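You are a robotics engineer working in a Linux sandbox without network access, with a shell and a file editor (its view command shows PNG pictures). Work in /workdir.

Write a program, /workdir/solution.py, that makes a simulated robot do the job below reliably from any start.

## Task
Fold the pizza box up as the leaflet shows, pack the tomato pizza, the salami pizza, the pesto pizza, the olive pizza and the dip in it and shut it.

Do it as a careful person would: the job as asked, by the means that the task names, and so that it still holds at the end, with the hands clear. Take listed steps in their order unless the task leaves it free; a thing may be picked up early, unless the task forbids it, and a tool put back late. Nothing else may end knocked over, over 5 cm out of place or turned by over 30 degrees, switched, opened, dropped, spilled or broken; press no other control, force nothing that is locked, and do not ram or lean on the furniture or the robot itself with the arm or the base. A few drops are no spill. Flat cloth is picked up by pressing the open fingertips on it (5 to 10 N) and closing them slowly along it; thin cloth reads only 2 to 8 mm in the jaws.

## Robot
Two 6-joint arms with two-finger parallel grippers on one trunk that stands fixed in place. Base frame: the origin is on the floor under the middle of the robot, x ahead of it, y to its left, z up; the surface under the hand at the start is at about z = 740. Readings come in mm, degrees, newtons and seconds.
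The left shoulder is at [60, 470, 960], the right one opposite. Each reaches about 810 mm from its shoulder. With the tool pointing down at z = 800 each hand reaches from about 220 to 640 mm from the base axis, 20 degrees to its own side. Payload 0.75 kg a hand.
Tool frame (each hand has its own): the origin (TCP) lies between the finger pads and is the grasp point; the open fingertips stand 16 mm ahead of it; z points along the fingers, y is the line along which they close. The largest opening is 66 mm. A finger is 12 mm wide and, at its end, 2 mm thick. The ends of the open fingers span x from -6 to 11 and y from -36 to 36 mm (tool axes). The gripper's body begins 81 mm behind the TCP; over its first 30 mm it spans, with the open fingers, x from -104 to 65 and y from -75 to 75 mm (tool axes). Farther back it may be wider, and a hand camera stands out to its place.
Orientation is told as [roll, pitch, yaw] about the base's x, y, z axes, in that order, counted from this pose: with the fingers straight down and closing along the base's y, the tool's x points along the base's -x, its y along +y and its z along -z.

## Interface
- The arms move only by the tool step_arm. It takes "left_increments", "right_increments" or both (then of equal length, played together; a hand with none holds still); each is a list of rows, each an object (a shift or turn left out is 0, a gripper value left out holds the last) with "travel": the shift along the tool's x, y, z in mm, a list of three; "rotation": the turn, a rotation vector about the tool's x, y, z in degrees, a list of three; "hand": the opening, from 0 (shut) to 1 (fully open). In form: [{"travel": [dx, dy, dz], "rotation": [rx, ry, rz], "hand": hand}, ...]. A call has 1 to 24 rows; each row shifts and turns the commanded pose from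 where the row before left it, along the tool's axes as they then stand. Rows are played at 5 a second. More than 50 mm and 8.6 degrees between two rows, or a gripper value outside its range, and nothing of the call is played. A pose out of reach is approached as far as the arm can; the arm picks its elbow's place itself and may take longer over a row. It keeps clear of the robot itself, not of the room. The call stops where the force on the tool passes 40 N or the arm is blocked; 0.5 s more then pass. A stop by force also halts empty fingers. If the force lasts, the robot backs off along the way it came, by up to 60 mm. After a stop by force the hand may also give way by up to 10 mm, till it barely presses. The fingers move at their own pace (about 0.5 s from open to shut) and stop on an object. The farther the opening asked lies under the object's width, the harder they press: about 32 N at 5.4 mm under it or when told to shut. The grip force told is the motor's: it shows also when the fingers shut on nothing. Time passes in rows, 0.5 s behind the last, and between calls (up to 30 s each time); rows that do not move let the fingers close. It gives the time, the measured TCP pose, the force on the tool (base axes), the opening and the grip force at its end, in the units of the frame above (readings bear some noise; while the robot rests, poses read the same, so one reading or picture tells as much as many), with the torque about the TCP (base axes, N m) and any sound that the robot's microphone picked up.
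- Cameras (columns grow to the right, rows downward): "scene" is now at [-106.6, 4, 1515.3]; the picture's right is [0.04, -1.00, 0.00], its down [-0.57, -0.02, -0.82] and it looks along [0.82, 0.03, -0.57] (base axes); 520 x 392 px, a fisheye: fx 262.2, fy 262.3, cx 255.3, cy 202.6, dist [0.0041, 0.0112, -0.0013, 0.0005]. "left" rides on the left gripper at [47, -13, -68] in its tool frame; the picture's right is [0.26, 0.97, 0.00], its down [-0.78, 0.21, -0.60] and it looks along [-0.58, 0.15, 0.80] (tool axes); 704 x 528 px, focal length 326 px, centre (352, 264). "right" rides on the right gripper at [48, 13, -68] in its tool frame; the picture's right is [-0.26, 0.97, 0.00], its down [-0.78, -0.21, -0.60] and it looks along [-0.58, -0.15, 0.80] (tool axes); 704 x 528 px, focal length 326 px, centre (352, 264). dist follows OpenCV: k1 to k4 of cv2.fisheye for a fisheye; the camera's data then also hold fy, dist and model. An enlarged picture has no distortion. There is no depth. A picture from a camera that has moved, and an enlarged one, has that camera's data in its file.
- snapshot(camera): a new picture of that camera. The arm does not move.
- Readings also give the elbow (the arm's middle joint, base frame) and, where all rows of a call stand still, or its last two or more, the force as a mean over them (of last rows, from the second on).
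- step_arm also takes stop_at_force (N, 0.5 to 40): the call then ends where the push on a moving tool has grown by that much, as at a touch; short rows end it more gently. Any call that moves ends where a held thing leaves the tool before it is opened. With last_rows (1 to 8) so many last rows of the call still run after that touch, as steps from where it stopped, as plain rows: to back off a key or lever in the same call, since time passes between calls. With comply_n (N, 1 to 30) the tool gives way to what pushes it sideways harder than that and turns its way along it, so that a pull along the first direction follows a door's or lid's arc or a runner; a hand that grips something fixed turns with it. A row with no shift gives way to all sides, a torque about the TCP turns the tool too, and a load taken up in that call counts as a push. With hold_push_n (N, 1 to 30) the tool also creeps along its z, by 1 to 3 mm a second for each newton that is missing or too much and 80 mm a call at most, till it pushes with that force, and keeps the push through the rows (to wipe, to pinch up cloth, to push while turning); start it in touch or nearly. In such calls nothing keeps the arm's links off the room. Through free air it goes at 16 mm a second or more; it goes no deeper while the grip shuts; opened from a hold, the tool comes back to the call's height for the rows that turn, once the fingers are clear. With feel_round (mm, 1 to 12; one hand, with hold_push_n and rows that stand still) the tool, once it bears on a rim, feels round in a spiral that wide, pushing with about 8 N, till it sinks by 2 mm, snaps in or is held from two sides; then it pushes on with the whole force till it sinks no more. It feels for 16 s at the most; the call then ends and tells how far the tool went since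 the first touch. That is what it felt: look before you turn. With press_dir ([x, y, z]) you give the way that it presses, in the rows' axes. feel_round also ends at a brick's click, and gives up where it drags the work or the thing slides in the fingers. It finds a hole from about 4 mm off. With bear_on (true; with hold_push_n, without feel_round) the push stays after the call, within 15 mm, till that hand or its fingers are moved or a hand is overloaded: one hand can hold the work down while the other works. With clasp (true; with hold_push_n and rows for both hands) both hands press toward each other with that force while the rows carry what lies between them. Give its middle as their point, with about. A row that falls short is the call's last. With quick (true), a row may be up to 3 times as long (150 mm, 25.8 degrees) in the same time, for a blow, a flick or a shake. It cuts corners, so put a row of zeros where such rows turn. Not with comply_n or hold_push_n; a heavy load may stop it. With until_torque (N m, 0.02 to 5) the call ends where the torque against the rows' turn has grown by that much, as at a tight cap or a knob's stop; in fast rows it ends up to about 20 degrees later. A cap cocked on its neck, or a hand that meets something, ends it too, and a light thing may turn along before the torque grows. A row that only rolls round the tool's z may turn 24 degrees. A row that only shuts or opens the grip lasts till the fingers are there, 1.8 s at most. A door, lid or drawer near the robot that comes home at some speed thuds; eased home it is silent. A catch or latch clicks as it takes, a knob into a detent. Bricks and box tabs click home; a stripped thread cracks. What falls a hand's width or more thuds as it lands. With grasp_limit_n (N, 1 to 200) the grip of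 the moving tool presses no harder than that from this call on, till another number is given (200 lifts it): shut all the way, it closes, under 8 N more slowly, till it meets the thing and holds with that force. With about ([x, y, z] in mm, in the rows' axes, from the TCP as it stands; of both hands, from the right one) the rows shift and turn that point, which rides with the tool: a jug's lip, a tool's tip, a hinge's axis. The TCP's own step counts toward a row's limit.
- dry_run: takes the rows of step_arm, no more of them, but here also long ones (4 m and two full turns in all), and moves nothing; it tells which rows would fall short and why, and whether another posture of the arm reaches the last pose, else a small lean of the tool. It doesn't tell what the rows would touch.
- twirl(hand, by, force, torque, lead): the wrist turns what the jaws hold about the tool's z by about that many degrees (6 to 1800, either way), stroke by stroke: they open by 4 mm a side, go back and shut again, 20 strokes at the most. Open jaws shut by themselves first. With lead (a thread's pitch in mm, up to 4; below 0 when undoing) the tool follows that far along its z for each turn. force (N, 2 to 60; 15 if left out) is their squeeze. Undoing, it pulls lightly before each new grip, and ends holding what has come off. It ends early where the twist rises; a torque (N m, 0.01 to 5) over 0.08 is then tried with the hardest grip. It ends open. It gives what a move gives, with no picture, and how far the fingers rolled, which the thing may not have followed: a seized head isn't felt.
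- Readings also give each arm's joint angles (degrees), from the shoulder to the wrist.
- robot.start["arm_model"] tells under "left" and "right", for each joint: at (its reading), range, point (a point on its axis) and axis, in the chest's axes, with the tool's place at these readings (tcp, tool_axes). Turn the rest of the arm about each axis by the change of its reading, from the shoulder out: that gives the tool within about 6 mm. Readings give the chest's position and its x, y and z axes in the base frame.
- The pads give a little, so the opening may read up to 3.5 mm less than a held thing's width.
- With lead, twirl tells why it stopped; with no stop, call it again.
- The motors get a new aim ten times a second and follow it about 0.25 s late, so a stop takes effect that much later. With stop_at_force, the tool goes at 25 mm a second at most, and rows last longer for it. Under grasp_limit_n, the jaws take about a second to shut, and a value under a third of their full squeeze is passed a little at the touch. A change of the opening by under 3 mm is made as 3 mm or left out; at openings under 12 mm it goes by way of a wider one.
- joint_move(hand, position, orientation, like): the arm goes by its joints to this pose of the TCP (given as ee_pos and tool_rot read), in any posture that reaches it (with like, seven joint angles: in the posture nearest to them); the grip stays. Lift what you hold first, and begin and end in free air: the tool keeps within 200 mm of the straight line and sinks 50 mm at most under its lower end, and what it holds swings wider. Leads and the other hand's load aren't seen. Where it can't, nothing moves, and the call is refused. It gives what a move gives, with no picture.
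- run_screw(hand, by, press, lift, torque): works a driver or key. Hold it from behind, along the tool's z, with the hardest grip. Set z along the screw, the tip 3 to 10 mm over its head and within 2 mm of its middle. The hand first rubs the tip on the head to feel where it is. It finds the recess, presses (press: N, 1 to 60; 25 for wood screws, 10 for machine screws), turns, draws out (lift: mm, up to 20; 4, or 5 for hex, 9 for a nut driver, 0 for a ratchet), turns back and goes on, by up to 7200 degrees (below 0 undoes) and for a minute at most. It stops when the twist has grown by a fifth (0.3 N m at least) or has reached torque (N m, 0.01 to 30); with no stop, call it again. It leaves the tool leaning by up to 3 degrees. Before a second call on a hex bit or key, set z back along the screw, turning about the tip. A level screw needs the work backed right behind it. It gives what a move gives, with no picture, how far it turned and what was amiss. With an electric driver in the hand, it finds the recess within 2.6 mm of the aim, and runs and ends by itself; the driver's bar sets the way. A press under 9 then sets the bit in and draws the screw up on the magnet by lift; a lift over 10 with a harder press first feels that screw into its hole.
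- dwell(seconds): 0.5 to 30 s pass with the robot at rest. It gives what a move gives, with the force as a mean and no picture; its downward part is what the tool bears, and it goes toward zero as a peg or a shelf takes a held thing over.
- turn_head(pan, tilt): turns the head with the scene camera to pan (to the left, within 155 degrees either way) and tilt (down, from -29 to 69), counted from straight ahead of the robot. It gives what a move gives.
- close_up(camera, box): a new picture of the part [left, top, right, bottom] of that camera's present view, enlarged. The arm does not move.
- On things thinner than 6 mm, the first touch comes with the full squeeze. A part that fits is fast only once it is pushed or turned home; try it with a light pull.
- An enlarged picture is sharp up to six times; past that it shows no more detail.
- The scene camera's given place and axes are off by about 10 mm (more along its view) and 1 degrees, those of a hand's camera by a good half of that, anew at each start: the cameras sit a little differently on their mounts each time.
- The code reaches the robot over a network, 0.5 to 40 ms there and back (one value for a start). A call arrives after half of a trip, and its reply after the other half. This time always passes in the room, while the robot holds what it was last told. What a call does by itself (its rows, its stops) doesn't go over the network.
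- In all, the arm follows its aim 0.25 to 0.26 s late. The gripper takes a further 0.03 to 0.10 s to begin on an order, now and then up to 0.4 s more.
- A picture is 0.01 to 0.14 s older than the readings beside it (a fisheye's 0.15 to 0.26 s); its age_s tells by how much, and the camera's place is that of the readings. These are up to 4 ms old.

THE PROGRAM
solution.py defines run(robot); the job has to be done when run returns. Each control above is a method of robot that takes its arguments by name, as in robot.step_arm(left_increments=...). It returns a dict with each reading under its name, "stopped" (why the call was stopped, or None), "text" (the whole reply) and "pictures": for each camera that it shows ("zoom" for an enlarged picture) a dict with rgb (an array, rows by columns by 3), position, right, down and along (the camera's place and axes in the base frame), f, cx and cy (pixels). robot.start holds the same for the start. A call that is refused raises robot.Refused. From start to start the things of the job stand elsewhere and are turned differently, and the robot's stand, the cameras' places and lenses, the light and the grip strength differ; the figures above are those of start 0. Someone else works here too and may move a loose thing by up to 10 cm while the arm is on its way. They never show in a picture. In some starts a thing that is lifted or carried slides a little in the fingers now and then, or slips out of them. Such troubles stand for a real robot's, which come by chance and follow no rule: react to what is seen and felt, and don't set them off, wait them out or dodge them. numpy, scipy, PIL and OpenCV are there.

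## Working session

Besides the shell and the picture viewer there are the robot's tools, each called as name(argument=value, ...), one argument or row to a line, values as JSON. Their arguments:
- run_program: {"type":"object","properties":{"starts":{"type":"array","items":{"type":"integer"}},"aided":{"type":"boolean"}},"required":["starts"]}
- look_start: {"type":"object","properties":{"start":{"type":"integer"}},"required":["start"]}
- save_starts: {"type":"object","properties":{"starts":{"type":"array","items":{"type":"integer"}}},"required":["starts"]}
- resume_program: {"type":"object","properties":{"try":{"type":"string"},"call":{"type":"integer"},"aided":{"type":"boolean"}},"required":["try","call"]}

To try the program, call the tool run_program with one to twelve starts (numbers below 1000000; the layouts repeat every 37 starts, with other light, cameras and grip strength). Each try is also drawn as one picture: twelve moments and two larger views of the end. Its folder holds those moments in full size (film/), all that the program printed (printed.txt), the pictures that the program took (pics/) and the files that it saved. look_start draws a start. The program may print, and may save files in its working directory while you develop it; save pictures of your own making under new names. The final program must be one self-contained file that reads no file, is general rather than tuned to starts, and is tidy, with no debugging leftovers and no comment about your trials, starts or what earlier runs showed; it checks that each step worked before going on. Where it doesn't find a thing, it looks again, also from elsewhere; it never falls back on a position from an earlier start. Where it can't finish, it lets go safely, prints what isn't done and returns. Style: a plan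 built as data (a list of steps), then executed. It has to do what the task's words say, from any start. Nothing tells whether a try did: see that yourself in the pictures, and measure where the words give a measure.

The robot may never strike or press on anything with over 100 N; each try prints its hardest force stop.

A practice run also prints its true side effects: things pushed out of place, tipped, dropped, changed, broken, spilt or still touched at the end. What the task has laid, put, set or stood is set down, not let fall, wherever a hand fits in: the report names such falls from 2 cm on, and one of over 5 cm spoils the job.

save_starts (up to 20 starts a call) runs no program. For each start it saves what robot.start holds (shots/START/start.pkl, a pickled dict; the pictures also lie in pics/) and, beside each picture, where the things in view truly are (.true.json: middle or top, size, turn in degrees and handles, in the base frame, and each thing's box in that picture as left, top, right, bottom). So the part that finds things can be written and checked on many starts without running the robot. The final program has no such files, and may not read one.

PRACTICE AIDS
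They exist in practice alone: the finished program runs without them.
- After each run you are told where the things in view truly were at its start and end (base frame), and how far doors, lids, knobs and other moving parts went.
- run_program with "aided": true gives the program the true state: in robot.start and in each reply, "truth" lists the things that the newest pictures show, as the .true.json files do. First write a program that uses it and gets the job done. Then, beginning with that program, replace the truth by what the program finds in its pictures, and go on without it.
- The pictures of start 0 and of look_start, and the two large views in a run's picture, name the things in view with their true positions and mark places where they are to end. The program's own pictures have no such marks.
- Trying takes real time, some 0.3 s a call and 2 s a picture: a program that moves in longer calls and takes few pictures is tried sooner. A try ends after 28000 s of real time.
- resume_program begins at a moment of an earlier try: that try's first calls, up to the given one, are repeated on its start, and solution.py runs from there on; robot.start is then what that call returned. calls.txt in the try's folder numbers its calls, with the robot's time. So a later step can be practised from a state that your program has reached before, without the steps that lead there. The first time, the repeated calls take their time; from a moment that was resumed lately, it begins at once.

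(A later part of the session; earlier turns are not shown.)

```bash
cd /workdir; cat src/a_geometry.py src/b_servo.py
```

```text
"""Folds a pizza box as its leaflet shows, packs four pizzas and a dip in it and shuts it.

Lengths are in mm, angles in degrees and forces in N. Poses are 4 x 4 matrices in the base frame.
The box frame has its origin on the table under the middle of the box's floor; v runs from the
front wall to the lid, u across (away from the robot), z up.
"""
from collections import namedtuple
from contextlib import suppress
from functools import partial
from itertools import product

import cv2
import numpy as np
from scipy.optimize import least_squares
from scipy.spatial.transform import Rotation

inv = np.linalg.inv
norm = np.linalg.norm
TABLE = 740.0
EX, EY, EZ = np.eye(3)
ZERO = np.zeros(3)


# ---------------------------------------------------------------------------- geometry

def sind(a):
    return np.sin(np.radians(a))


def cosd(a):
    return np.cos(np.radians(a))


def atand(y, x):
    return np.degrees(np.arctan2(y, x))


def unit(v):
    return np.asarray(v, float) / max(norm(v), 1e-9)


def ray(a):
    return np.array([cosd(a), sind(a)])


def span(a, b, step):
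    """Values from a to b, both included, less than step apart."""
    return np.linspace(a, b, int(abs(b - a) / step) + 2)


def rx(a):
    c, s = cosd(a), sind(a)
    return np.array([[1, 0, 0], [0, c, -s], [0, s, c]])


def ry(a):
    c, s = cosd(a), sind(a)
    return np.array([[c, 0, s], [0, 1, 0], [-s, 0, c]])


def rz(a):
    c, s = cosd(a), sind(a)
    return np.array([[c, -s, 0], [s, c, 0], [0, 0, 1]])


def rotation(vector):
    return cv2.Rodrigues(np.radians(np.asarray(vector, float)))[0]


def rotation_vector(R):
    return Rotation.from_matrix(R).as_rotvec(degrees=True)


def pose(R, p):
    T = np.eye(4)
    T[:3, :3], T[:3, 3] = R, p
    return T


def shift(*p):
    return pose(np.eye(3), p)


def up(T, dz):
    return shift(0, 0, dz) @ T


def back(T, d):
    """The tool drawn back along its own axis."""
    return T @ shift(0, 0, -d)


def twist(x):
    return pose(rotation(x[:3]), x[3:6])


def twist_of(T):
    return np.append(np.degrees(cv2.Rodrigues(T[:3, :3])[0]), T[:3, 3])


def about(point, axis, angle):
    R = rotation(unit(axis) * angle)
    return pose(R, point - R @ np.asarray(point, float))


def on_table(x, y, yaw):
    return pose(rz(yaw), [x, y, TABLE])


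def yaw_of(T):
    return atand(T[1, 0], T[0, 0])


def apply(T, points):
    return np.asarray(points, float) @ T[:3, :3].T + T[:3, 3]


def axes(z, y):
    """The rotation with this z axis whose y axis is nearest to y."""
    x = unit(np.cross(y, z))
    return np.column_stack([x, np.cross(unit(z), x), unit(z)])


def between(A, B, t):
    return pose(A[:3, :3] @ rotation(t * rotation_vector(A[:3, :3].T @ B[:3, :3])), A[:3, 3] + t * (B[:3, 3] - A[:3, 3]))


def outside(*sides):
    """The distance from a block, given how far beyond each of its sides the points lie."""
    return norm(np.maximum(sides, 0), axis=0) + np.minimum(np.max(sides, axis=0), 0)


def steps_between(A, B, mm, degrees):
    return int(max(norm(B[:3, 3] - A[:3, 3]) / mm, norm(rotation_vector(A[:3, :3].T @ B[:3, :3])) / degrees)) + 1


# ---------------------------------------------------------------------------- the arms

SIDE = {'left': -1, 'right': 1}
OTHER = {'left': 'right', 'right': 'left'}
DOWN = np.diag([-1.0, 1.0, -1.0])
TIP = np.array([2.5, 0.0, 16.5])
LIMITS = np.array([[-175, 175], [-104, 70], [2, 178], [-175, 175], [-105, 126], [-175, 175]])


class Trouble(Exception):
    """Something did not go as planned; the step is taken up again from what the cameras then show."""


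def tool_at(R, point, tip=TIP):
    """The tool pose with these axes that has the tool point `tip` at `point`."""
    return pose(R, point - R @ np.asarray(tip, float))


def leaning(hand, lean, yaw=0):
    """The axes of a tool that points down, turned by `yaw`, and then leans toward its own arm's side."""
    return rx(lean * SIDE[hand]) @ rz(yaw) @ DOWN


def low_tip(R, y=0.0):
    """The corner of a fingertip that touches a level surface first."""
    return TIP + [5 * np.clip(-8 * R[2, 0], -1, 1), y, 0]


def shoulder(hand):
    return np.array([60.0, -470.0 * SIDE[hand], 960.0])


def chain(hand, q):
    """The tool's pose, and a point on and the direction of each joint's axis."""
    s, root = SIDE[hand], shoulder(hand)
    A = rz(s * q[0])
    B = A @ ry(q[1])
    C = B @ ry(q[2])
    D = C @ rz(s * q[3])
    E = D @ ry(q[4])
    F = E @ rz(s * q[5])
    elbow = root + B @ [60, 0, 300]
    wrist = elbow + 300 * C[:, 2]
    return (pose(F, wrist + 200 * F[:, 2]), np.array([root, root, elbow, wrist, wrist, wrist]),
            np.array([s * EZ, A[:, 1], A[:, 1], s * C[:, 2], D[:, 1], s * E[:, 2]]))


def forward(hand, q):
    return chain(hand, q)[0]


def inverse(hand, T, near=None):
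    """The joint angles for a tool pose, with the wrist bent the usual way or as in `near`; None if out of reach."""
    s, upper = SIDE[hand], np.hypot(60, 300)
    w = T[:3, 3] - 200 * T[:3, 2] - shoulder(hand)
    c = (w @ w - upper ** 2 - 300 ** 2) / (600 * upper)
    if abs(c) > 1:
        return None
    bend, crank, heading = np.degrees(np.arccos(c)), atand(60, 300), atand(w[1], w[0])
    lift = atand(np.hypot(w[0], w[1]), w[2]) - atand(300 * sind(bend), upper + 300 * c)
    M = (rz(heading) @ ry(lift + bend)).T @ T[:3, :3]
    options = [np.array([s * heading, lift - crank, bend + crank, s * atand(g * M[1, 2], g * M[0, 2]),
                         g * np.degrees(np.arccos(np.clip(M[2, 2], -1, 1))), s * atand(g * M[2, 1], -g * M[2, 0])])
               for g in (1, -1)]
    return options[0] if near is None else min(options, key=lambda q: abs(q - near).sum())


def margin(hand, poses):
    """How many degrees the arm keeps from its limits and its singular postures along these poses."""
    qs = [inverse(hand, T) for T in poses]
    if any(q is None for q in qs):
        return -99.0
    qs = np.array(qs)
    if len(qs) > 1 and abs(np.diff(qs, axis=0)).max() > 90:
        return -50.0
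    return min((qs - LIMITS[:, 0]).min(), (LIMITS[:, 1] - qs).min(), qs[:, 2].min() - 25, qs[:, 4].min() - 8)
from a_geometry import *


# ---------------------------------------------------------------------------- driving soft joints

OPEN = 66.0
STIFFNESS = np.array([2.9, 3.4, 6.7, 1.1, 2.4, 1.0])  # N m per degree
# Degrees that each joint sags: per N m of the upper arm, the forearm, the hand's length and its width, and always.
SAG = np.array([[0, 0, 0, 0, 0], [0.336, 0.223, 0.253, -0.033, 0.1], [0, 0.076, -0.05, 0.02, 0.14],
                [0, 0, 0.45, -0.02, -0.03], [0, 0, 0.3, -0.03, 0], [0, 0, 0, -0.13, 0.03]])
# Degrees that friction holds each joint back: always, and per N m of load.
FRICTION = np.array([[0.11, 0], [0.4, 0.107], [0.37, 0], [0.12, 0], [0.21, 0], [0.12, 0]])

# One fifth of a second of motion: where the tool shall be, the opening, and the force it shall exert. None keeps the last.
Row = namedtuple('Row', 'pose width push', defaults=(None, None))


def sag_and_friction(hand, q):
    T, points, spins = chain(hand, q)
    levers = np.array([points[2] - points[1], points[3] - points[2], 100 * T[:3, 2], 100 * T[:3, 0]])
    torques = spins @ np.cross(levers, [0, 0, -0.0098]).T
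    torques[2:, 0] = torques[3:, 1] = 0
    return (SAG[:, :4] * torques).sum(1) + SAG[:, 4], FRICTION[:, 0] + FRICTION[:, 1] * abs(torques @ [1.9, 1.3, 1, -0.15])


class Arm:
    """One arm: how its readings map to the room, and what it has been told."""

    def __init__(self, hand, reply):
        self.hand, self.offsets, self.base, self.mount = hand, np.zeros(6), np.eye(4), None
        self.load = None  # the frame of the food that it holds, in the tool's
        self.read(reply)
        self.restart(self.reading, known=False)

    def read(self, reply):
        R = Rotation.from_euler('xyz', reply[self.hand + '_tool_rot'], degrees=True).as_matrix() @ DOWN
        self.reading = pose(R, reply[self.hand + '_ee_pos'])
        angles = np.delete(reply[self.hand + '_joint angles'], 2)
        exact = inverse(self.hand, self.reading, angles)
        self.q = exact if exact is not None and abs(exact - angles).max() < 3 else angles
        self.width, self.squeeze = reply[self.hand + '_width'], reply[self.hand + '_grasp_force']
        self.force = np.array(reply[self.hand + '_force'])

    def restart(self, command, known):
        """Take the arm to have this command; after a stop it is known only roughly."""
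        self.command, self.known, self.aimed, self.goal = command, known, self.q.copy(), self.tool()
        self.sense, self.lead, self.push = np.zeros(6), np.zeros(6), ZERO

    def tool(self):
        """Where the tool truly is."""
        return self.base @ forward(self.hand, self.q + self.offsets)

    def error(self):
        return apply(self.tool(), TIP) - apply(self.goal, TIP)

    def joints(self, T):
        q = inverse(self.hand, inv(self.base) @ T, self.aimed + self.offsets)
        if q is None:
            raise Trouble(f'out of the {self.hand} hand\'s reach')
        return q - self.offsets

    def as_read(self, T):
        """What the readings tell when the tool is truly at T."""
        q = inverse(self.hand, inv(self.base) @ T)
        return T if q is None else forward(self.hand, q - self.offsets)

    def aim(self, T, push):
        """The command that brings the tool to T against sag and friction and makes it push."""
        q = self.joints(T)
        if push is not None:
            self.push = np.array(push, float)
        _, points, spins = chain(self.hand, q)
        lead = np.cross(spins, apply(T, TIP) - points) @ self.push / 1000 / STIFFNESS
        # Friction keeps its last sense in free air. Under a firm push it fades as soon as a joint stands.
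        if norm(self.push) > 9:
            self.sense = 0.85 * np.clip((q - self.aimed) / 0.1, -1, 1)
        else:
            self.sense = np.clip(self.sense + (q - self.aimed + 0.3 * (lead - self.lead)) / 0.04, -1, 1)
        self.aimed, self.lead, self.goal = q, lead, T
        sag, friction = sag_and_friction(self.hand, q)
        return forward(self.hand, q + lead + self.sense * friction - sag)


def line(start, poses, width=None, push=ZERO, mm=25, degrees=7):
    """Rows that lead straight from pose to pose."""
    rows = []
    for T in poses:
        n = steps_between(start, T, mm, degrees)
        rows += [Row(between(start, T, (i + 1) / n), width, push) for i in range(n)]
        start = T
    return rows


class Body:
    """The robot's controls, with both arms kept track of."""

    def __init__(self, robot):
        self.robot, self.clicks = robot, 0
        self.arms = {hand: Arm(hand, robot.start) for hand in SIDE}

    def call(self, name, **arguments):
        try:
            reply = getattr(self.robot, name)(**arguments)
        except self.robot.Refused as refusal:
            raise Trouble(f'{name} was refused: {refusal}') from None
        if 'left_ee_pos' in reply:
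            for arm in self.arms.values():
                arm.read(reply)
        self.clicks += sum(text.count('click') for text in reply['text'].split('\n') if text.startswith('heard'))
        return reply

    def wait(self, seconds):
        self.call('dwell', seconds=seconds)

    def increments(self, paths):
        """The paths as step_arm takes them, and for each of its rows the path's row that it serves."""
        rows, serves = {hand: [] for hand in paths}, []
        for i in range(max(map(len, paths.values()))):
            moves, n = {}, 1
            for hand, path in paths.items():
                arm, row = self.arms[hand], path[min(i, len(path) - 1)]
                before, pushed = arm.command, norm(arm.push)
                if i < len(path):
                    arm.command = arm.aim(row.pose, row.push)
                moves[hand] = before, arm.command, row.width
                n = max(n, steps_between(before, arm.command, 48, 8.4), int(np.ceil((norm(arm.push) - pushed) / 4.1)))
            for hand, (A, B, width) in moves.items():
                for k in range(n):
                    step = inv(between(A, B, k / n)) @ between(A, B, (k + 1) / n)
                    grip = {} if width is None else {'hand': float(np.clip(width / OPEN, 0, 1))}
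                    rows[hand].append({'travel': step[:3, 3].tolist(), 'rotation': rotation_vector(step[:3, :3]).tolist(), **grip})
            serves += [i] * n
        return rows, serves

    def play(self, paths, squeeze=None, carrying=False):
        """Plays rows for one hand or both. Card that slips from the jaws ends nothing, unless it was being carried."""
        for hand, path in paths.items():
            for row in path:
                self.arms[hand].joints(row.pose)
        rows, serves = self.increments(paths)
        size = -(-len(serves) // -(-len(serves) // 24))
        limit = {} if squeeze is None else {'grasp_limit_n': squeeze}
        for i in range(0, len(serves), size):
            reply = self.call('step_arm', **{hand + '_increments': part[i:i + size] for hand, part in rows.items()}, **limit)
            why = reply['stopped'] or ' '.join(text for text in reply['text'].split('\n') if 'out of reach' in text)
            if why:
                pressing = {hand: [Row(arm.goal, None, arm.push)] for hand, arm in self.arms.items() if arm.push.any()}
                self.lose_track(SIDE if reply['stopped'] else paths)
                if carrying or 'held thing' not in why:
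                    raise Trouble(why)
                done = serves[min(i + int(why.split()[3]), len(serves)) - 1]
                return self.play({**pressing, **{hand: path[min(done, len(path) - 1):] for hand, path in paths.items()}}, squeeze)

    def lose_track(self, hands):
        """After a stop both arms are held up where they are, and press no more."""
        for hand in hands:
            arm = self.arms[hand]
            arm.restart(forward(hand, arm.q - sag_and_friction(hand, arm.q)[0]), known=False)

    def regain_track(self, hand):
        """A joint move to where the arm is makes its command known again. It must be in free air."""
        arm = self.arms[hand]
        T = arm.reading
        angles = Rotation.from_matrix(T[:3, :3] @ DOWN).as_euler('xyz', degrees=True)
        self.call('joint_move', hand=hand, position=T[:3, 3].tolist(), orientation=angles.tolist(), like=np.insert(arm.q, 2, 0).tolist())
        arm.restart(T, known=True)

    def move(self, hand, poses, width=None, within=None, mm=25, **options):
        """Through free air, straight from pose to pose; with `within`, till the fingertips are that near to the last."""
        self.play({hand: line(self.arms[hand].goal, poses, width, mm=mm)}, **options)
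        if within:
            self.settle(hand, within, **options)

    def move_both(self, poses, width=None):
        """Both hands in step, each through its poses."""
        paths = {hand: [] for hand in poses}
        for stage in zip(*poses.values()):
            starts = [paths[hand][-1].pose if paths[hand] else self.arms[hand].goal for hand in poses]
            n = max(steps_between(A, B, 25, 7) for A, B in zip(starts, stage))
            for hand, A, B in zip(poses, starts, stage):
                paths[hand] += [Row(between(A, B, (i + 1) / n), width, ZERO) for i in range(n)]
        self.play(paths)

    def settle(self, hand, within, **options):
        """Nudges the joints that are off and lets the others rest."""
        arm = self.arms[hand]
        for _ in range(3):
            if norm(arm.error()) > within:
                arm.sense = np.clip((arm.aimed - arm.q) / 0.25, -1, 1)
                self.play({hand: [Row(arm.goal)]}, **options)
```

```bash
cd /workdir; cat src/c_vision.py
```

```text
from a_geometry import *


# ---------------------------------------------------------------------------- the blank

def mirrored(points):
    return [(-u, v) for u, v in points]


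def both_halves(points):
    return points + mirrored(points[::-1])


def blank_panels():
    """name: (the panel it hangs on, a point of the crease, the crease's axis, outline, cut edges), all lying flat."""
    def middle(parent, v, edge, free_end=False):
        cuts = [both_halves(edge)] if free_end else [edge, mirrored(edge)]
        return parent, (0, v, 1.5), np.sign(v) * EX, both_halves(edge), cuts

    panels = {
        'floor': (None, ZERO, EZ, both_halves([(86.5, -91.7), (86.5, 91.5)]), []),
        'front wall': middle('floor', -91.7, [(88, -91.7), (88, -141.8)]),
        'wall top': middle('front wall', -141.8, [(84.5, -141.8), (84.5, -148.4)]),
        'inner wall': middle('wall top', -148.4, [(83.9, -148.4), (81.1, -196.4), (66, -196.4), (64, -199.5), (32, -199.5), (30, -196.4)], True),
        'back wall': middle('floor', 91.5, [(86.5, 91.5), (86.5, 141.5)]),
        'lid': ('back wall', (0, 141.5, 1.5), EX, both_halves([(82.1, 141.5), (82.1, 314.8)]), []),
        'flap': middle('lid', 314.8, [(77.2, 314.8), (65.2, 356.4)], True),
    }
    side = [(86.5, -88.3), (136.5, -88.3), (136.5, 88.3), (86.5, 88.3)]
    front_ear = [(89.6, -88.3), (89.6, -148), (124, -148), (134.5, -129), (134.5, -88.3)]
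    back_ear = [(89.4, 88.3), (89.4, 146.1), (124, 146.1), (134.5, 127), (134.5, 88.3)]
    wing = [(82.1, 147.5), (91, 150.7), (100.3, 157.1), (110.6, 169.3), (123.8, 194.6), (123.8, 292.1), (82.1, 308.6)]
    for name, s, put in (('far', 1, list), ('near', -1, mirrored)):
        panels[name + ' side'] = ('floor', (s * 86.5, 0, 1.5), -s * EY, put(side), [put(side[1:3])])
        panels[name + ' front ear'] = (name + ' side', (0, -88.3, 1.5), -EX, put(front_ear), [put(front_ear)])
        panels[name + ' back ear'] = (name + ' side', (0, 88.3, 1.5), EX, put(back_ear), [put(back_ear)])
        panels[name + ' wing'] = ('lid', (s * 82.1, 0, 1.5), -s * EY, put(wing), [put(wing)])
    return panels


PANELS = blank_panels()


def edge_samples():
    """Points along the cut edges and creases: each with its outward normal, its panel and the panel that hangs there."""
    samples = []
    for name, (parent, _, _, outline, cuts) in PANELS.items():
        edges = [(a, b, 4.0, name, '') for cut in cuts for a, b in zip(cut, cut[1:])]
        for a, b, step, owner, hung in edges + [(outline[0], outline[-1], 6.0, parent, name)] * bool(parent):
            a, length, d = np.array(a), norm(np.subtract(b, a)), unit(np.subtract(b, a))
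            n = np.array([d[1], -d[0]])
            n *= np.sign(n @ (a - np.mean(outline, axis=0))) * (-1 if hung else 1)
            if length > 9:
                samples += [([*(a + t * d), 1.5], [*n, 0], owner, hung) for t in np.linspace(3, length - 3, int(length / step))]
    return map(np.array, zip(*samples))


def half_planes(outline):
    hull = cv2.convexHull(np.float32(outline))[:, 0].astype(float)
    d = np.roll(hull, -1, axis=0) - hull
    n = np.column_stack([d[:, 1], -d[:, 0]]) / norm(d, axis=1)[:, None]
    return n, (n * hull).sum(1)


def lineage(name):
    return [name] + lineage(PANELS[name][0]) if name else []


EDGE_POINTS, EDGE_NORMALS, EDGE_OWNERS, EDGE_HUNG = edge_samples()
OWNED = {name: EDGE_OWNERS == name for name in PANELS}
HUNG = {name: EDGE_HUNG == name for name in PANELS}
CARRIED = {name: np.array([name in lineage(owner) for owner in EDGE_OWNERS]) for name in PANELS}
BOUNDS = {name: half_planes(panel[3]) for name, panel in PANELS.items()}
CREASES = [name for name in PANELS if name != 'floor']


def carried_by(groups):
    """Which edge samples move with the creases named in these groups."""
    return sum((CARRIED[name] for group in groups for name in group), np.zeros(len(EDGE_POINTS))) > 0


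class Box:
    """Where the box lies and how far each crease is folded."""

    def __init__(self, frame, angles=None):
        self.frame = frame
        self.angles = dict(angles or dict.fromkeys(PANELS, 0.0))

    def folded(self, changes):
        return Box(self.frame, {**self.angles, **changes})

    def panels(self):
        """For each panel, the map from the flat blank to where it now is."""
        frames = {None: self.frame}
        for name, (parent, point, axis, _, _) in PANELS.items():
            frames[name] = frames[parent] @ about(point, axis, self.angles[name])
        del frames[None]
        return frames

    def edges(self):
        """Where the edge samples are."""
        points = np.zeros_like(EDGE_POINTS)
        for name, T in self.panels().items():
            points[OWNED[name]] = apply(T, EDGE_POINTS[OWNED[name]])
        return points

    def distance(self, points):
        """How far each point is from the card."""
        gaps = []
        for name, T in self.panels().items():
            p = apply(inv(T), points)
            gaps.append(np.hypot(np.maximum((p[:, :2] @ BOUNDS[name][0].T - BOUNDS[name][1]).max(1), 0), p[:, 2] - 1.5) - 1.5)
        return np.min(gaps, axis=0)

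    def edges_seen_from(self, eye):
        """The rims of the faces turned to the eye: points, outward normals, directions, how squarely each face is seen, and which show."""
        frames = self.panels()
        points, normals, faces, onward = (np.zeros_like(EDGE_POINTS) for _ in range(4))
        for name, T in frames.items():
            own, R = OWNED[name], T[:3, :3]
            points[own], normals[own], faces[own] = apply(T, EDGE_POINTS[own]), EDGE_NORMALS[own] @ R.T, R[:, 2]
            onward[HUNG[name]] = EDGE_NORMALS[HUNG[name]] @ R.T
        along, sight = np.cross(faces, normals), (eye - points) / norm(eye - points, axis=1)[:, None]
        facing, across = (sight * faces).sum(1), np.cross(along, sight)
        across *= (np.sign((across * normals).sum(1)) / norm(across, axis=1))[:, None]
        crease, faces = EDGE_HUNG != '', np.sign(facing)[:, None] * faces
        end_on = ~crease & (abs(facing) <= 0.12) & ((sight * normals).sum(1) > 0.5)
        seen = end_on | (abs(facing) > 0.12) & (~crease | ((across * onward).sum(1) < -0.12))
        normals[crease], normals[end_on] = across[crease], -faces[end_on]
        points += 1.5 * np.where(crease[:, None], across, faces)
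        for name, T in frames.items():
            e, p = apply(inv(T), eye) - 1.5 * EZ, apply(inv(T), points) - 1.5 * EZ
            behind = seen & (p[:, 2] * e[2] < 0) & ~OWNED[name] & ~HUNG[name]
            hit = e[:2] + (p[behind, :2] - e[:2]) * (e[2] / (e[2] - p[behind, 2]))[:, None]
            seen[behind] = (hit @ BOUNDS[name][0].T - BOUNDS[name][1]).max(1) > 2.5
        return points, normals, along, abs(facing), seen


# ---------------------------------------------------------------------------- pictures

def stated_camera(picture):
    R = np.column_stack([picture['right'], picture['down'], picture['along']])
    return pose(Rotation.from_matrix(R).as_matrix(), picture['position'])


def sample(image, xy):
    """The image at pixel positions of any shape; nan outside."""
    flat = np.float32(xy).reshape(-1, xy.shape[-2], 2) - 0.5
    values = cv2.remap(image, flat, None, cv2.INTER_LINEAR, borderValue=[np.nan] * 4)
    return values.reshape(xy.shape[:-1] + image.shape[2:])


def level_grid(half, step):
    """Points of a rectangle about the origin: rows run along x and columns along y."""
    return np.stack(np.meshgrid(*(np.arange(step / 2 - h, h, step) for h in half), 0, indexing='ij'), -1)[:, :, 0]


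class View:
    """A picture and the camera's pose. Card is told from wood and from its own brown cut edges by being bluer."""

    def __init__(self, picture, camera):
        self.camera, self.f, self.centre = camera, picture['f'], np.array([picture['cx'], picture['cy']])
        self.rgb = cv2.GaussianBlur(np.float32(picture['rgb']), (0, 0), 0.7)
        self.warmth, self.fields = np.log((self.rgb[..., 0] + 8) / (self.rgb[..., 2] + 8)), {}

    def project(self, points):
        """Pixel positions and depths."""
        q = apply(inv(self.camera), points)
        return self.centre + self.f * q[..., :2] / np.maximum(q[..., 2:], 1), q[..., 2]

    def colours(self, frame, grid):
        xy, depth = self.project(apply(frame, grid))
        return sample(self.rgb, np.where(depth[..., None] > 20, np.clip(xy, -9, 9999), -9))

    def rims(self, box):
        """The card's edges that should show: which, their places, pixels, outward pixel normals, pixels per mm,
        and where bare wood shows in place of the card."""
        points, normals, along, facing, seen = box.edges_seen_from(self.camera[:3, 3])
        xy, depth = self.project(points)
        seen &= (depth > 25) & (xy > 4).all(1) & (xy < np.array(self.rgb.shape[1::-1]) - 4).all(1)
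        points, xy = points[seen], xy[seen]
        t = self.project(points + along[seen])[0] - xy
        n = np.column_stack([-t[:, 1], t[:, 0]]) / (norm(t, axis=1)[:, None] + 1e-9)
        n *= np.sign((n * (self.project(points + normals[seen])[0] - xy)).sum(1))[:, None]
        inside = sample(self.warmth, self.project(np.vstack([points - 5 * normals[seen], box.frame[:3, 3]]))[0])
        bare = (inside[:len(xy)] > np.nanpercentile(np.append(inside, 0), 25) + 0.55) & (facing[seen] > 0.25)
        return np.flatnonzero(seen), points, xy, n, self.f / depth[seen], bare

    def edge_field(self, blur):
        """A blurred vector field that points from card to wood across each such edge."""
        blur = 2.0 ** np.round(np.log2(np.clip(blur, 1, 16)))
        if not self.fields:
            dimming, warming = (np.dstack(np.gradient(m)[::-1]) for m in (-np.log(self.rgb[..., 2] + 8), self.warmth))
            strength = np.sqrt(np.maximum((dimming * warming).sum(2), 0))
            self.fields[0] = dimming * (np.clip(strength - 0.02, 0, 0.1) / (norm(dimming, axis=2) + 1e-6))[..., None]
        if blur not in self.fields:
            self.fields[blur] = cv2.GaussianBlur(self.fields[0], (0, 0), blur) * blur
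        return self.fields[blur]

    def find_edges(self, xy, n, radius):
        """How far along each normal the card ends (nan where no such edge is within the radius)."""
        reach = int(2 * radius.max()) + 1
        s = np.arange(-reach - 8, reach + 9) / 2
        line = sample(self.rgb, xy[:, None] + n[:, None] * s[:, None]) + 8
        blue, warmth = line[..., 2], np.log(line[..., 0] / line[..., 2])
        card = np.nanpercentile(np.append(warmth[:, :reach + 4], 0), 20)
        k = np.arange(8, len(s) - 8)
        inside = (warmth[:, k - 4] + warmth[:, k - 7]) / 2
        slope = np.nan_to_num((blue[:, k - 1] - blue[:, k + 1]) / blue[:, k - 4])
        good = ((inside < card + 0.42) & (np.fmax(warmth[:, k + 3], warmth[:, k + 7]) > inside + 0.1)
                & (blue[:, k + 3] < 0.8 * blue[:, k - 4]) & (abs(s[k]) <= radius[:, None]))
        good[:, 1:-1] &= (slope[:, 1:-1] >= slope[:, 2:]) & (slope[:, 1:-1] >= slope[:, :-2])
        good[:, [0, -1]] = False
        score = good * np.minimum(slope, 0.2) * (1 - 0.5 * abs(s[k]) / radius[:, None])
        best, row = score.argmax(1), np.arange(len(xy))
        a, b, c = (slope[row, np.clip(best + i, 0, len(k) - 1)] for i in (-1, 0, 1))
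        offset = s[k][best] + 0.25 * (a - c) / np.minimum(a - 2 * b + c, -1e-6)
        return np.where(score[row, best] > 0.03, offset, np.nan)


def agreement(view, box, blur_mm, moves=None, among=None):
    """How well the box's edges lie on card edges; with `moves`, once for the box under each of those maps."""
    index, points, xy, n, scale, bare = view.rims(box)
    keep = np.ones(len(index), bool) if among is None else among[index]
    if keep.sum() < 2:
        return 0.0
    if moves is not None:
        keep[1::2] = False
        xy = view.project(np.einsum('kij,nj->kni', moves[:, :3, :3], points[keep]) + moves[:, None, :3, 3])[0]
    else:
        xy = xy[keep]
    field = view.edge_field(blur_mm * np.median(scale[keep]))
    outward = np.nan_to_num((sample(field, xy) * n[keep]).sum(-1))
    return (outward if moves is not None else np.where(bare[keep], -0.05, np.maximum(outward, -0.4 * outward))).sum(-1)


def search_place(views, box, reach, turn, step, among=None):
    """The box slid on the table by up to `reach` and turned by up to `turn` to where it fits best."""
    grid = np.arange(-reach, reach + 0.1, step)
    moves = np.tile(np.eye(4), (len(grid) ** 2, 1, 1))
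    moves[:, :2, 3] = np.stack(np.meshgrid(grid, grid), -1).reshape(-1, 2)
    found = []
    for yaw in span(-turn, turn, step / 3):
        turned = Box(box.frame @ about([0, 70, 0], EZ, yaw), box.angles)
        score = sum(agreement(view, turned, 0.7 * step, moves, among) for view in views) + np.zeros(len(moves))
        found.append((score.max(), moves[score.argmax()] @ turned.frame))
    return Box(max(found, key=lambda f: f[0])[1], box.angles)


def search_angles(views, box, ranges, among):
    """The box with these creases at the angles within their ranges that fit best; in doubt, the expected ones win."""
    step = {name: 60 / (10 + np.sqrt(CARRIED[name].sum())) * len(ranges) for name in ranges}
    expected = box.angles

    def merit(option):
        surprise = norm([option.angles[name] - expected[name] for name in ranges])
        return sum(agreement(view, option, blur, among=among) for view in views) - 0.6 * min(surprise / 30, 1)

    for blur in (1.5 * len(ranges), 1.5):
        box = max((box.folded(dict(zip(ranges, angles))) for angles in product(*(span(*ranges[name], step[name]) for name in ranges))), key=merit)
        ranges = {name: (box.angles[name] - step[name], box.angles[name] + step[name]) for name in ranges}
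        step = {name: step[name] / 2.5 for name in ranges}
    return box


ON_TABLE = (0.01, 0.01, 5, 15, 15, 0.01)


class Fit:
    """Draws a box onto the edges in the views. `loose` gives the doubt in its turns and shifts and `creases` in its angles."""

    def __init__(self, views, box, loose, creases=None, radii=(8, 5, 3, 2, 1.5, 1.5), among=None):
        creases = creases or {}
        self.among = np.ones(len(EDGE_POINTS), bool) if among is None else among
        prior = 1 / np.array([*loose, *creases.values()]) ** 2
        total = np.zeros(len(prior))
        self.box = box
        for radius in radii:
            J, r = self.measure(views, list(creases), radius)
            step = np.zeros(len(prior))
            for scale in (radius, radius / 2, radius / 4, radius / 4):
                w = 1 / (1 + ((r - J @ step) / scale) ** 2) / (4 * scale) ** 2
                self.information = J.T @ (J * w[:, None])
                step = np.linalg.solve(self.information + np.diag(prior), J.T @ (w * r) - prior * total)
            total += step
            self.box = Box(self.box.frame @ twist(step), self.box.angles)
            for name, turn in zip(creases, step[6:]):
                self.box.angles[name] += turn
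        doubt = np.sqrt(np.diag(inv(self.information + np.diag(prior))))
        self.doubt, self.crease_doubt = doubt[:6], dict(zip(creases, doubt[6:]))
        close = abs(r - J @ step) < 0.9
        self.matched = np.bincount(self.index[close], minlength=len(EDGE_POINTS))
        self.rms = np.sqrt(np.mean(np.append((r - J @ step)[close], 0.5) ** 2))

    def measure(self, views, creases, radius):
        """How far the edges found lie from the model's, in mm, and how that changes with the box's pose and angles."""
        B, frames = self.box.frame, self.box.panels()
        rows, gaps, found = [np.zeros((0, 6 + len(creases)))], [[]], [np.zeros(0, int)]
        self.missing = np.zeros(len(EDGE_POINTS))
        for view in views:
            index, points, xy, n, scale, bare = view.rims(self.box)
            if not len(index):
                continue
            offset = view.find_edges(xy, n, np.clip(radius * scale, 1.8, 45))
            ok = np.isfinite(offset) & self.among[index]
            self.missing[index[bare & ~ok & self.among[index]]] += 1
            index, points, xy, n, scale = index[ok], points[ok], xy[ok], n[ok], scale[ok]
            across = np.column_stack([n, -((xy - view.centre) * n).sum(1) / view.f]) @ view.camera[:3, :3].T
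            columns = [np.radians(np.cross(points - B[:3, 3], across) @ B[:3, :3]), across @ B[:3, :3]]
            for name in creases:
                point, axis = apply(frames[name], PANELS[name][1]), frames[name][:3, :3] @ PANELS[name][2]
                columns.append(np.radians(np.cross(points - point, across) @ axis) * CARRIED[name][index])
            rows.append(np.column_stack(columns))
            gaps.append(offset[ok] / scale)
            found.append(index)
        self.index = np.concatenate(found)
        return np.vstack(rows), np.concatenate(gaps)

    def sound(self, least):
        """Enough edges were found, and hardly any is missing where bare table shows."""
        return self.matched.sum() >= least and self.missing.sum() < 0.15 * self.matched.sum()


# ---------------------------------------------------------------------------- the food

def tints(rgb):
    """How green, how blue and how bright; a change of light only adds to them."""
    red, green, blue = np.moveaxis(np.log(np.float32(rgb) + 8), -1, 0)
    return np.dstack([green - red, blue - green, green])


class Food:
    """A piece of food, known by a sketch of its top. Its frame lies under its middle, with x along its long side."""

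    def __init__(self, half, top, weights, ground, spots, round_=False):
        self.half, self.top, self.round = np.array(half), top, round_
        self.extent, self.weights = self.half + (5 if round_ else -3), np.float32(weights)
        self.grid = level_grid(self.extent, 1) + top * EZ
        sketch = np.full(self.grid.shape, ground, np.float32)
        for colour, circles in spots.items():
            for x, y, radius in circles:
                sketch[norm(self.grid - [x, y, top], axis=2) < radius] = colour
        self.sketch = self.pattern(cv2.GaussianBlur(sketch, (0, 0), 1.2))

    def pattern(self, rgb, step=1):
        """The tints about their mean, with shadows taken out of the brightness."""
        values = tints(rgb) * self.weights
        values = np.float32(np.nan_to_num(values - np.nansum(values, axis=(0, 1)) / (np.isfinite(values).sum((0, 1)) + 1e-6)))
        values[..., 2] -= cv2.GaussianBlur(values[..., 2], (0, 0), 10 / step)
        return values

    def search(self, view, middle, reach):
        """The frame within reach of the middle where the view is most like the sketch."""
        small, grid = cv2.resize(self.sketch, None, fx=0.5, fy=0.5), level_grid(self.extent + reach, 2) + self.top * EZ
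        found = []
        for frame in (pose(rz(yaw), middle) for yaw in range(0, 10 if self.round else 360, 10)):
            seen = self.pattern(view.colours(frame, grid), 2)
            clear = cv2.matchTemplate(seen, small, cv2.TM_CCOEFF) > 0.35 * norm(small) ** 2
            likeness = clear * cv2.matchTemplate(seen, small, cv2.TM_CCOEFF_NORMED)
            at = np.unravel_index(likeness.argmax(), likeness.shape)
            found.append((likeness[at], frame @ shift(*(2 * np.array(at) - reach), 0)))
        return max(found, key=lambda f: f[0])[1]

    def fit(self, view, frame, loose):
        """The frame drawn onto the picture, and the likeness there. `loose` gives the doubt in its turns and shifts."""
        def seen(x):
            return unit(self.pattern(view.colours(frame @ twist(x), self.grid))).ravel()

        x, sketch, prior = np.zeros(6), unit(self.sketch).ravel(), np.diag(0.03 / np.array(loose)) ** 2
        for _ in range(12):
            J = np.column_stack([seen(x + d) - seen(x - d) for d in 0.5 * np.eye(6)])
            x -= np.linalg.solve(J.T @ J + prior, J.T @ (seen(x) - sketch) + prior @ x)
        return frame @ twist(x), seen(x) @ sketch

    def distance(self, frame, points):
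        """How far each point is from this food when it lies at the frame."""
        p = apply(inv(frame), points)
        sides = [norm(p[:, :2], axis=1) - self.half[0]] if self.round else (abs(p[:, :2]) - self.half).T
        return outside(*sides, p[:, 2] - self.top - 2)


CHEESE, BASIL, SALAMI, OLIVE = (144, 123, 95), (49, 73, 33), (90, 32, 30), (37, 33, 30)
PIZZA = partial(Food, (32, 26), 16.5)
FOOD = {
    'tomato pizza': PIZZA((1, 0.5, 0.3), (110, 40, 28), {
        CHEESE: [(-18.5, -13, 7), (1.5, -14, 7), (18, -10.5, 6), (-18, 13.5, 9), (-1, 11.5, 6.5), (21, 16.5, 6)],
        BASIL: [(0, -9.5, 5.5), (-15, 8.5, 5.5), (14, 11.5, 6)]}),
    'salami pizza': PIZZA((1, 0.5, 0.4), (113, 47, 30), {
        CHEESE: [(-19.5, -8.5, 7.5), (20, -10.5, 5.5), (0.5, 12.5, 7)], SALAMI: [(0, -9, 12), (-16.5, 9.5, 11.5), (13.5, 11.5, 11.5)]}),
    'pesto pizza': PIZZA((1, 0.5, 0.1), (63, 83, 38), {
        CHEESE: [(-16.5, -14, 4.5), (1.5, -11.5, 6.5), (19.5, -10, 7.5), (-18.5, 11.5, 7), (1.5, 11, 8.5), (18.5, 10, 7.5)]}),
    'olive pizza': PIZZA((0.6, 0.6, 1), (146, 126, 74), {
        CHEESE: [(-16, -10, 5.5), (17, -12, 6), (-22, 13, 5), (20, 8, 4.5)], (160, 120, 65): [(-1, 13, 7)],
        OLIVE: [(0.5, -9, 5), (-15.5, 9, 5), (14, 12.5, 5.5)]}),
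    'dip': Food((23, 23), 27, (1, 0, 0), (70, 62, 55), {(31, 68, 43): [(0, 0, 23)], (80, 100, 85): [(0, 0, 9)]}, round_=True)}
```

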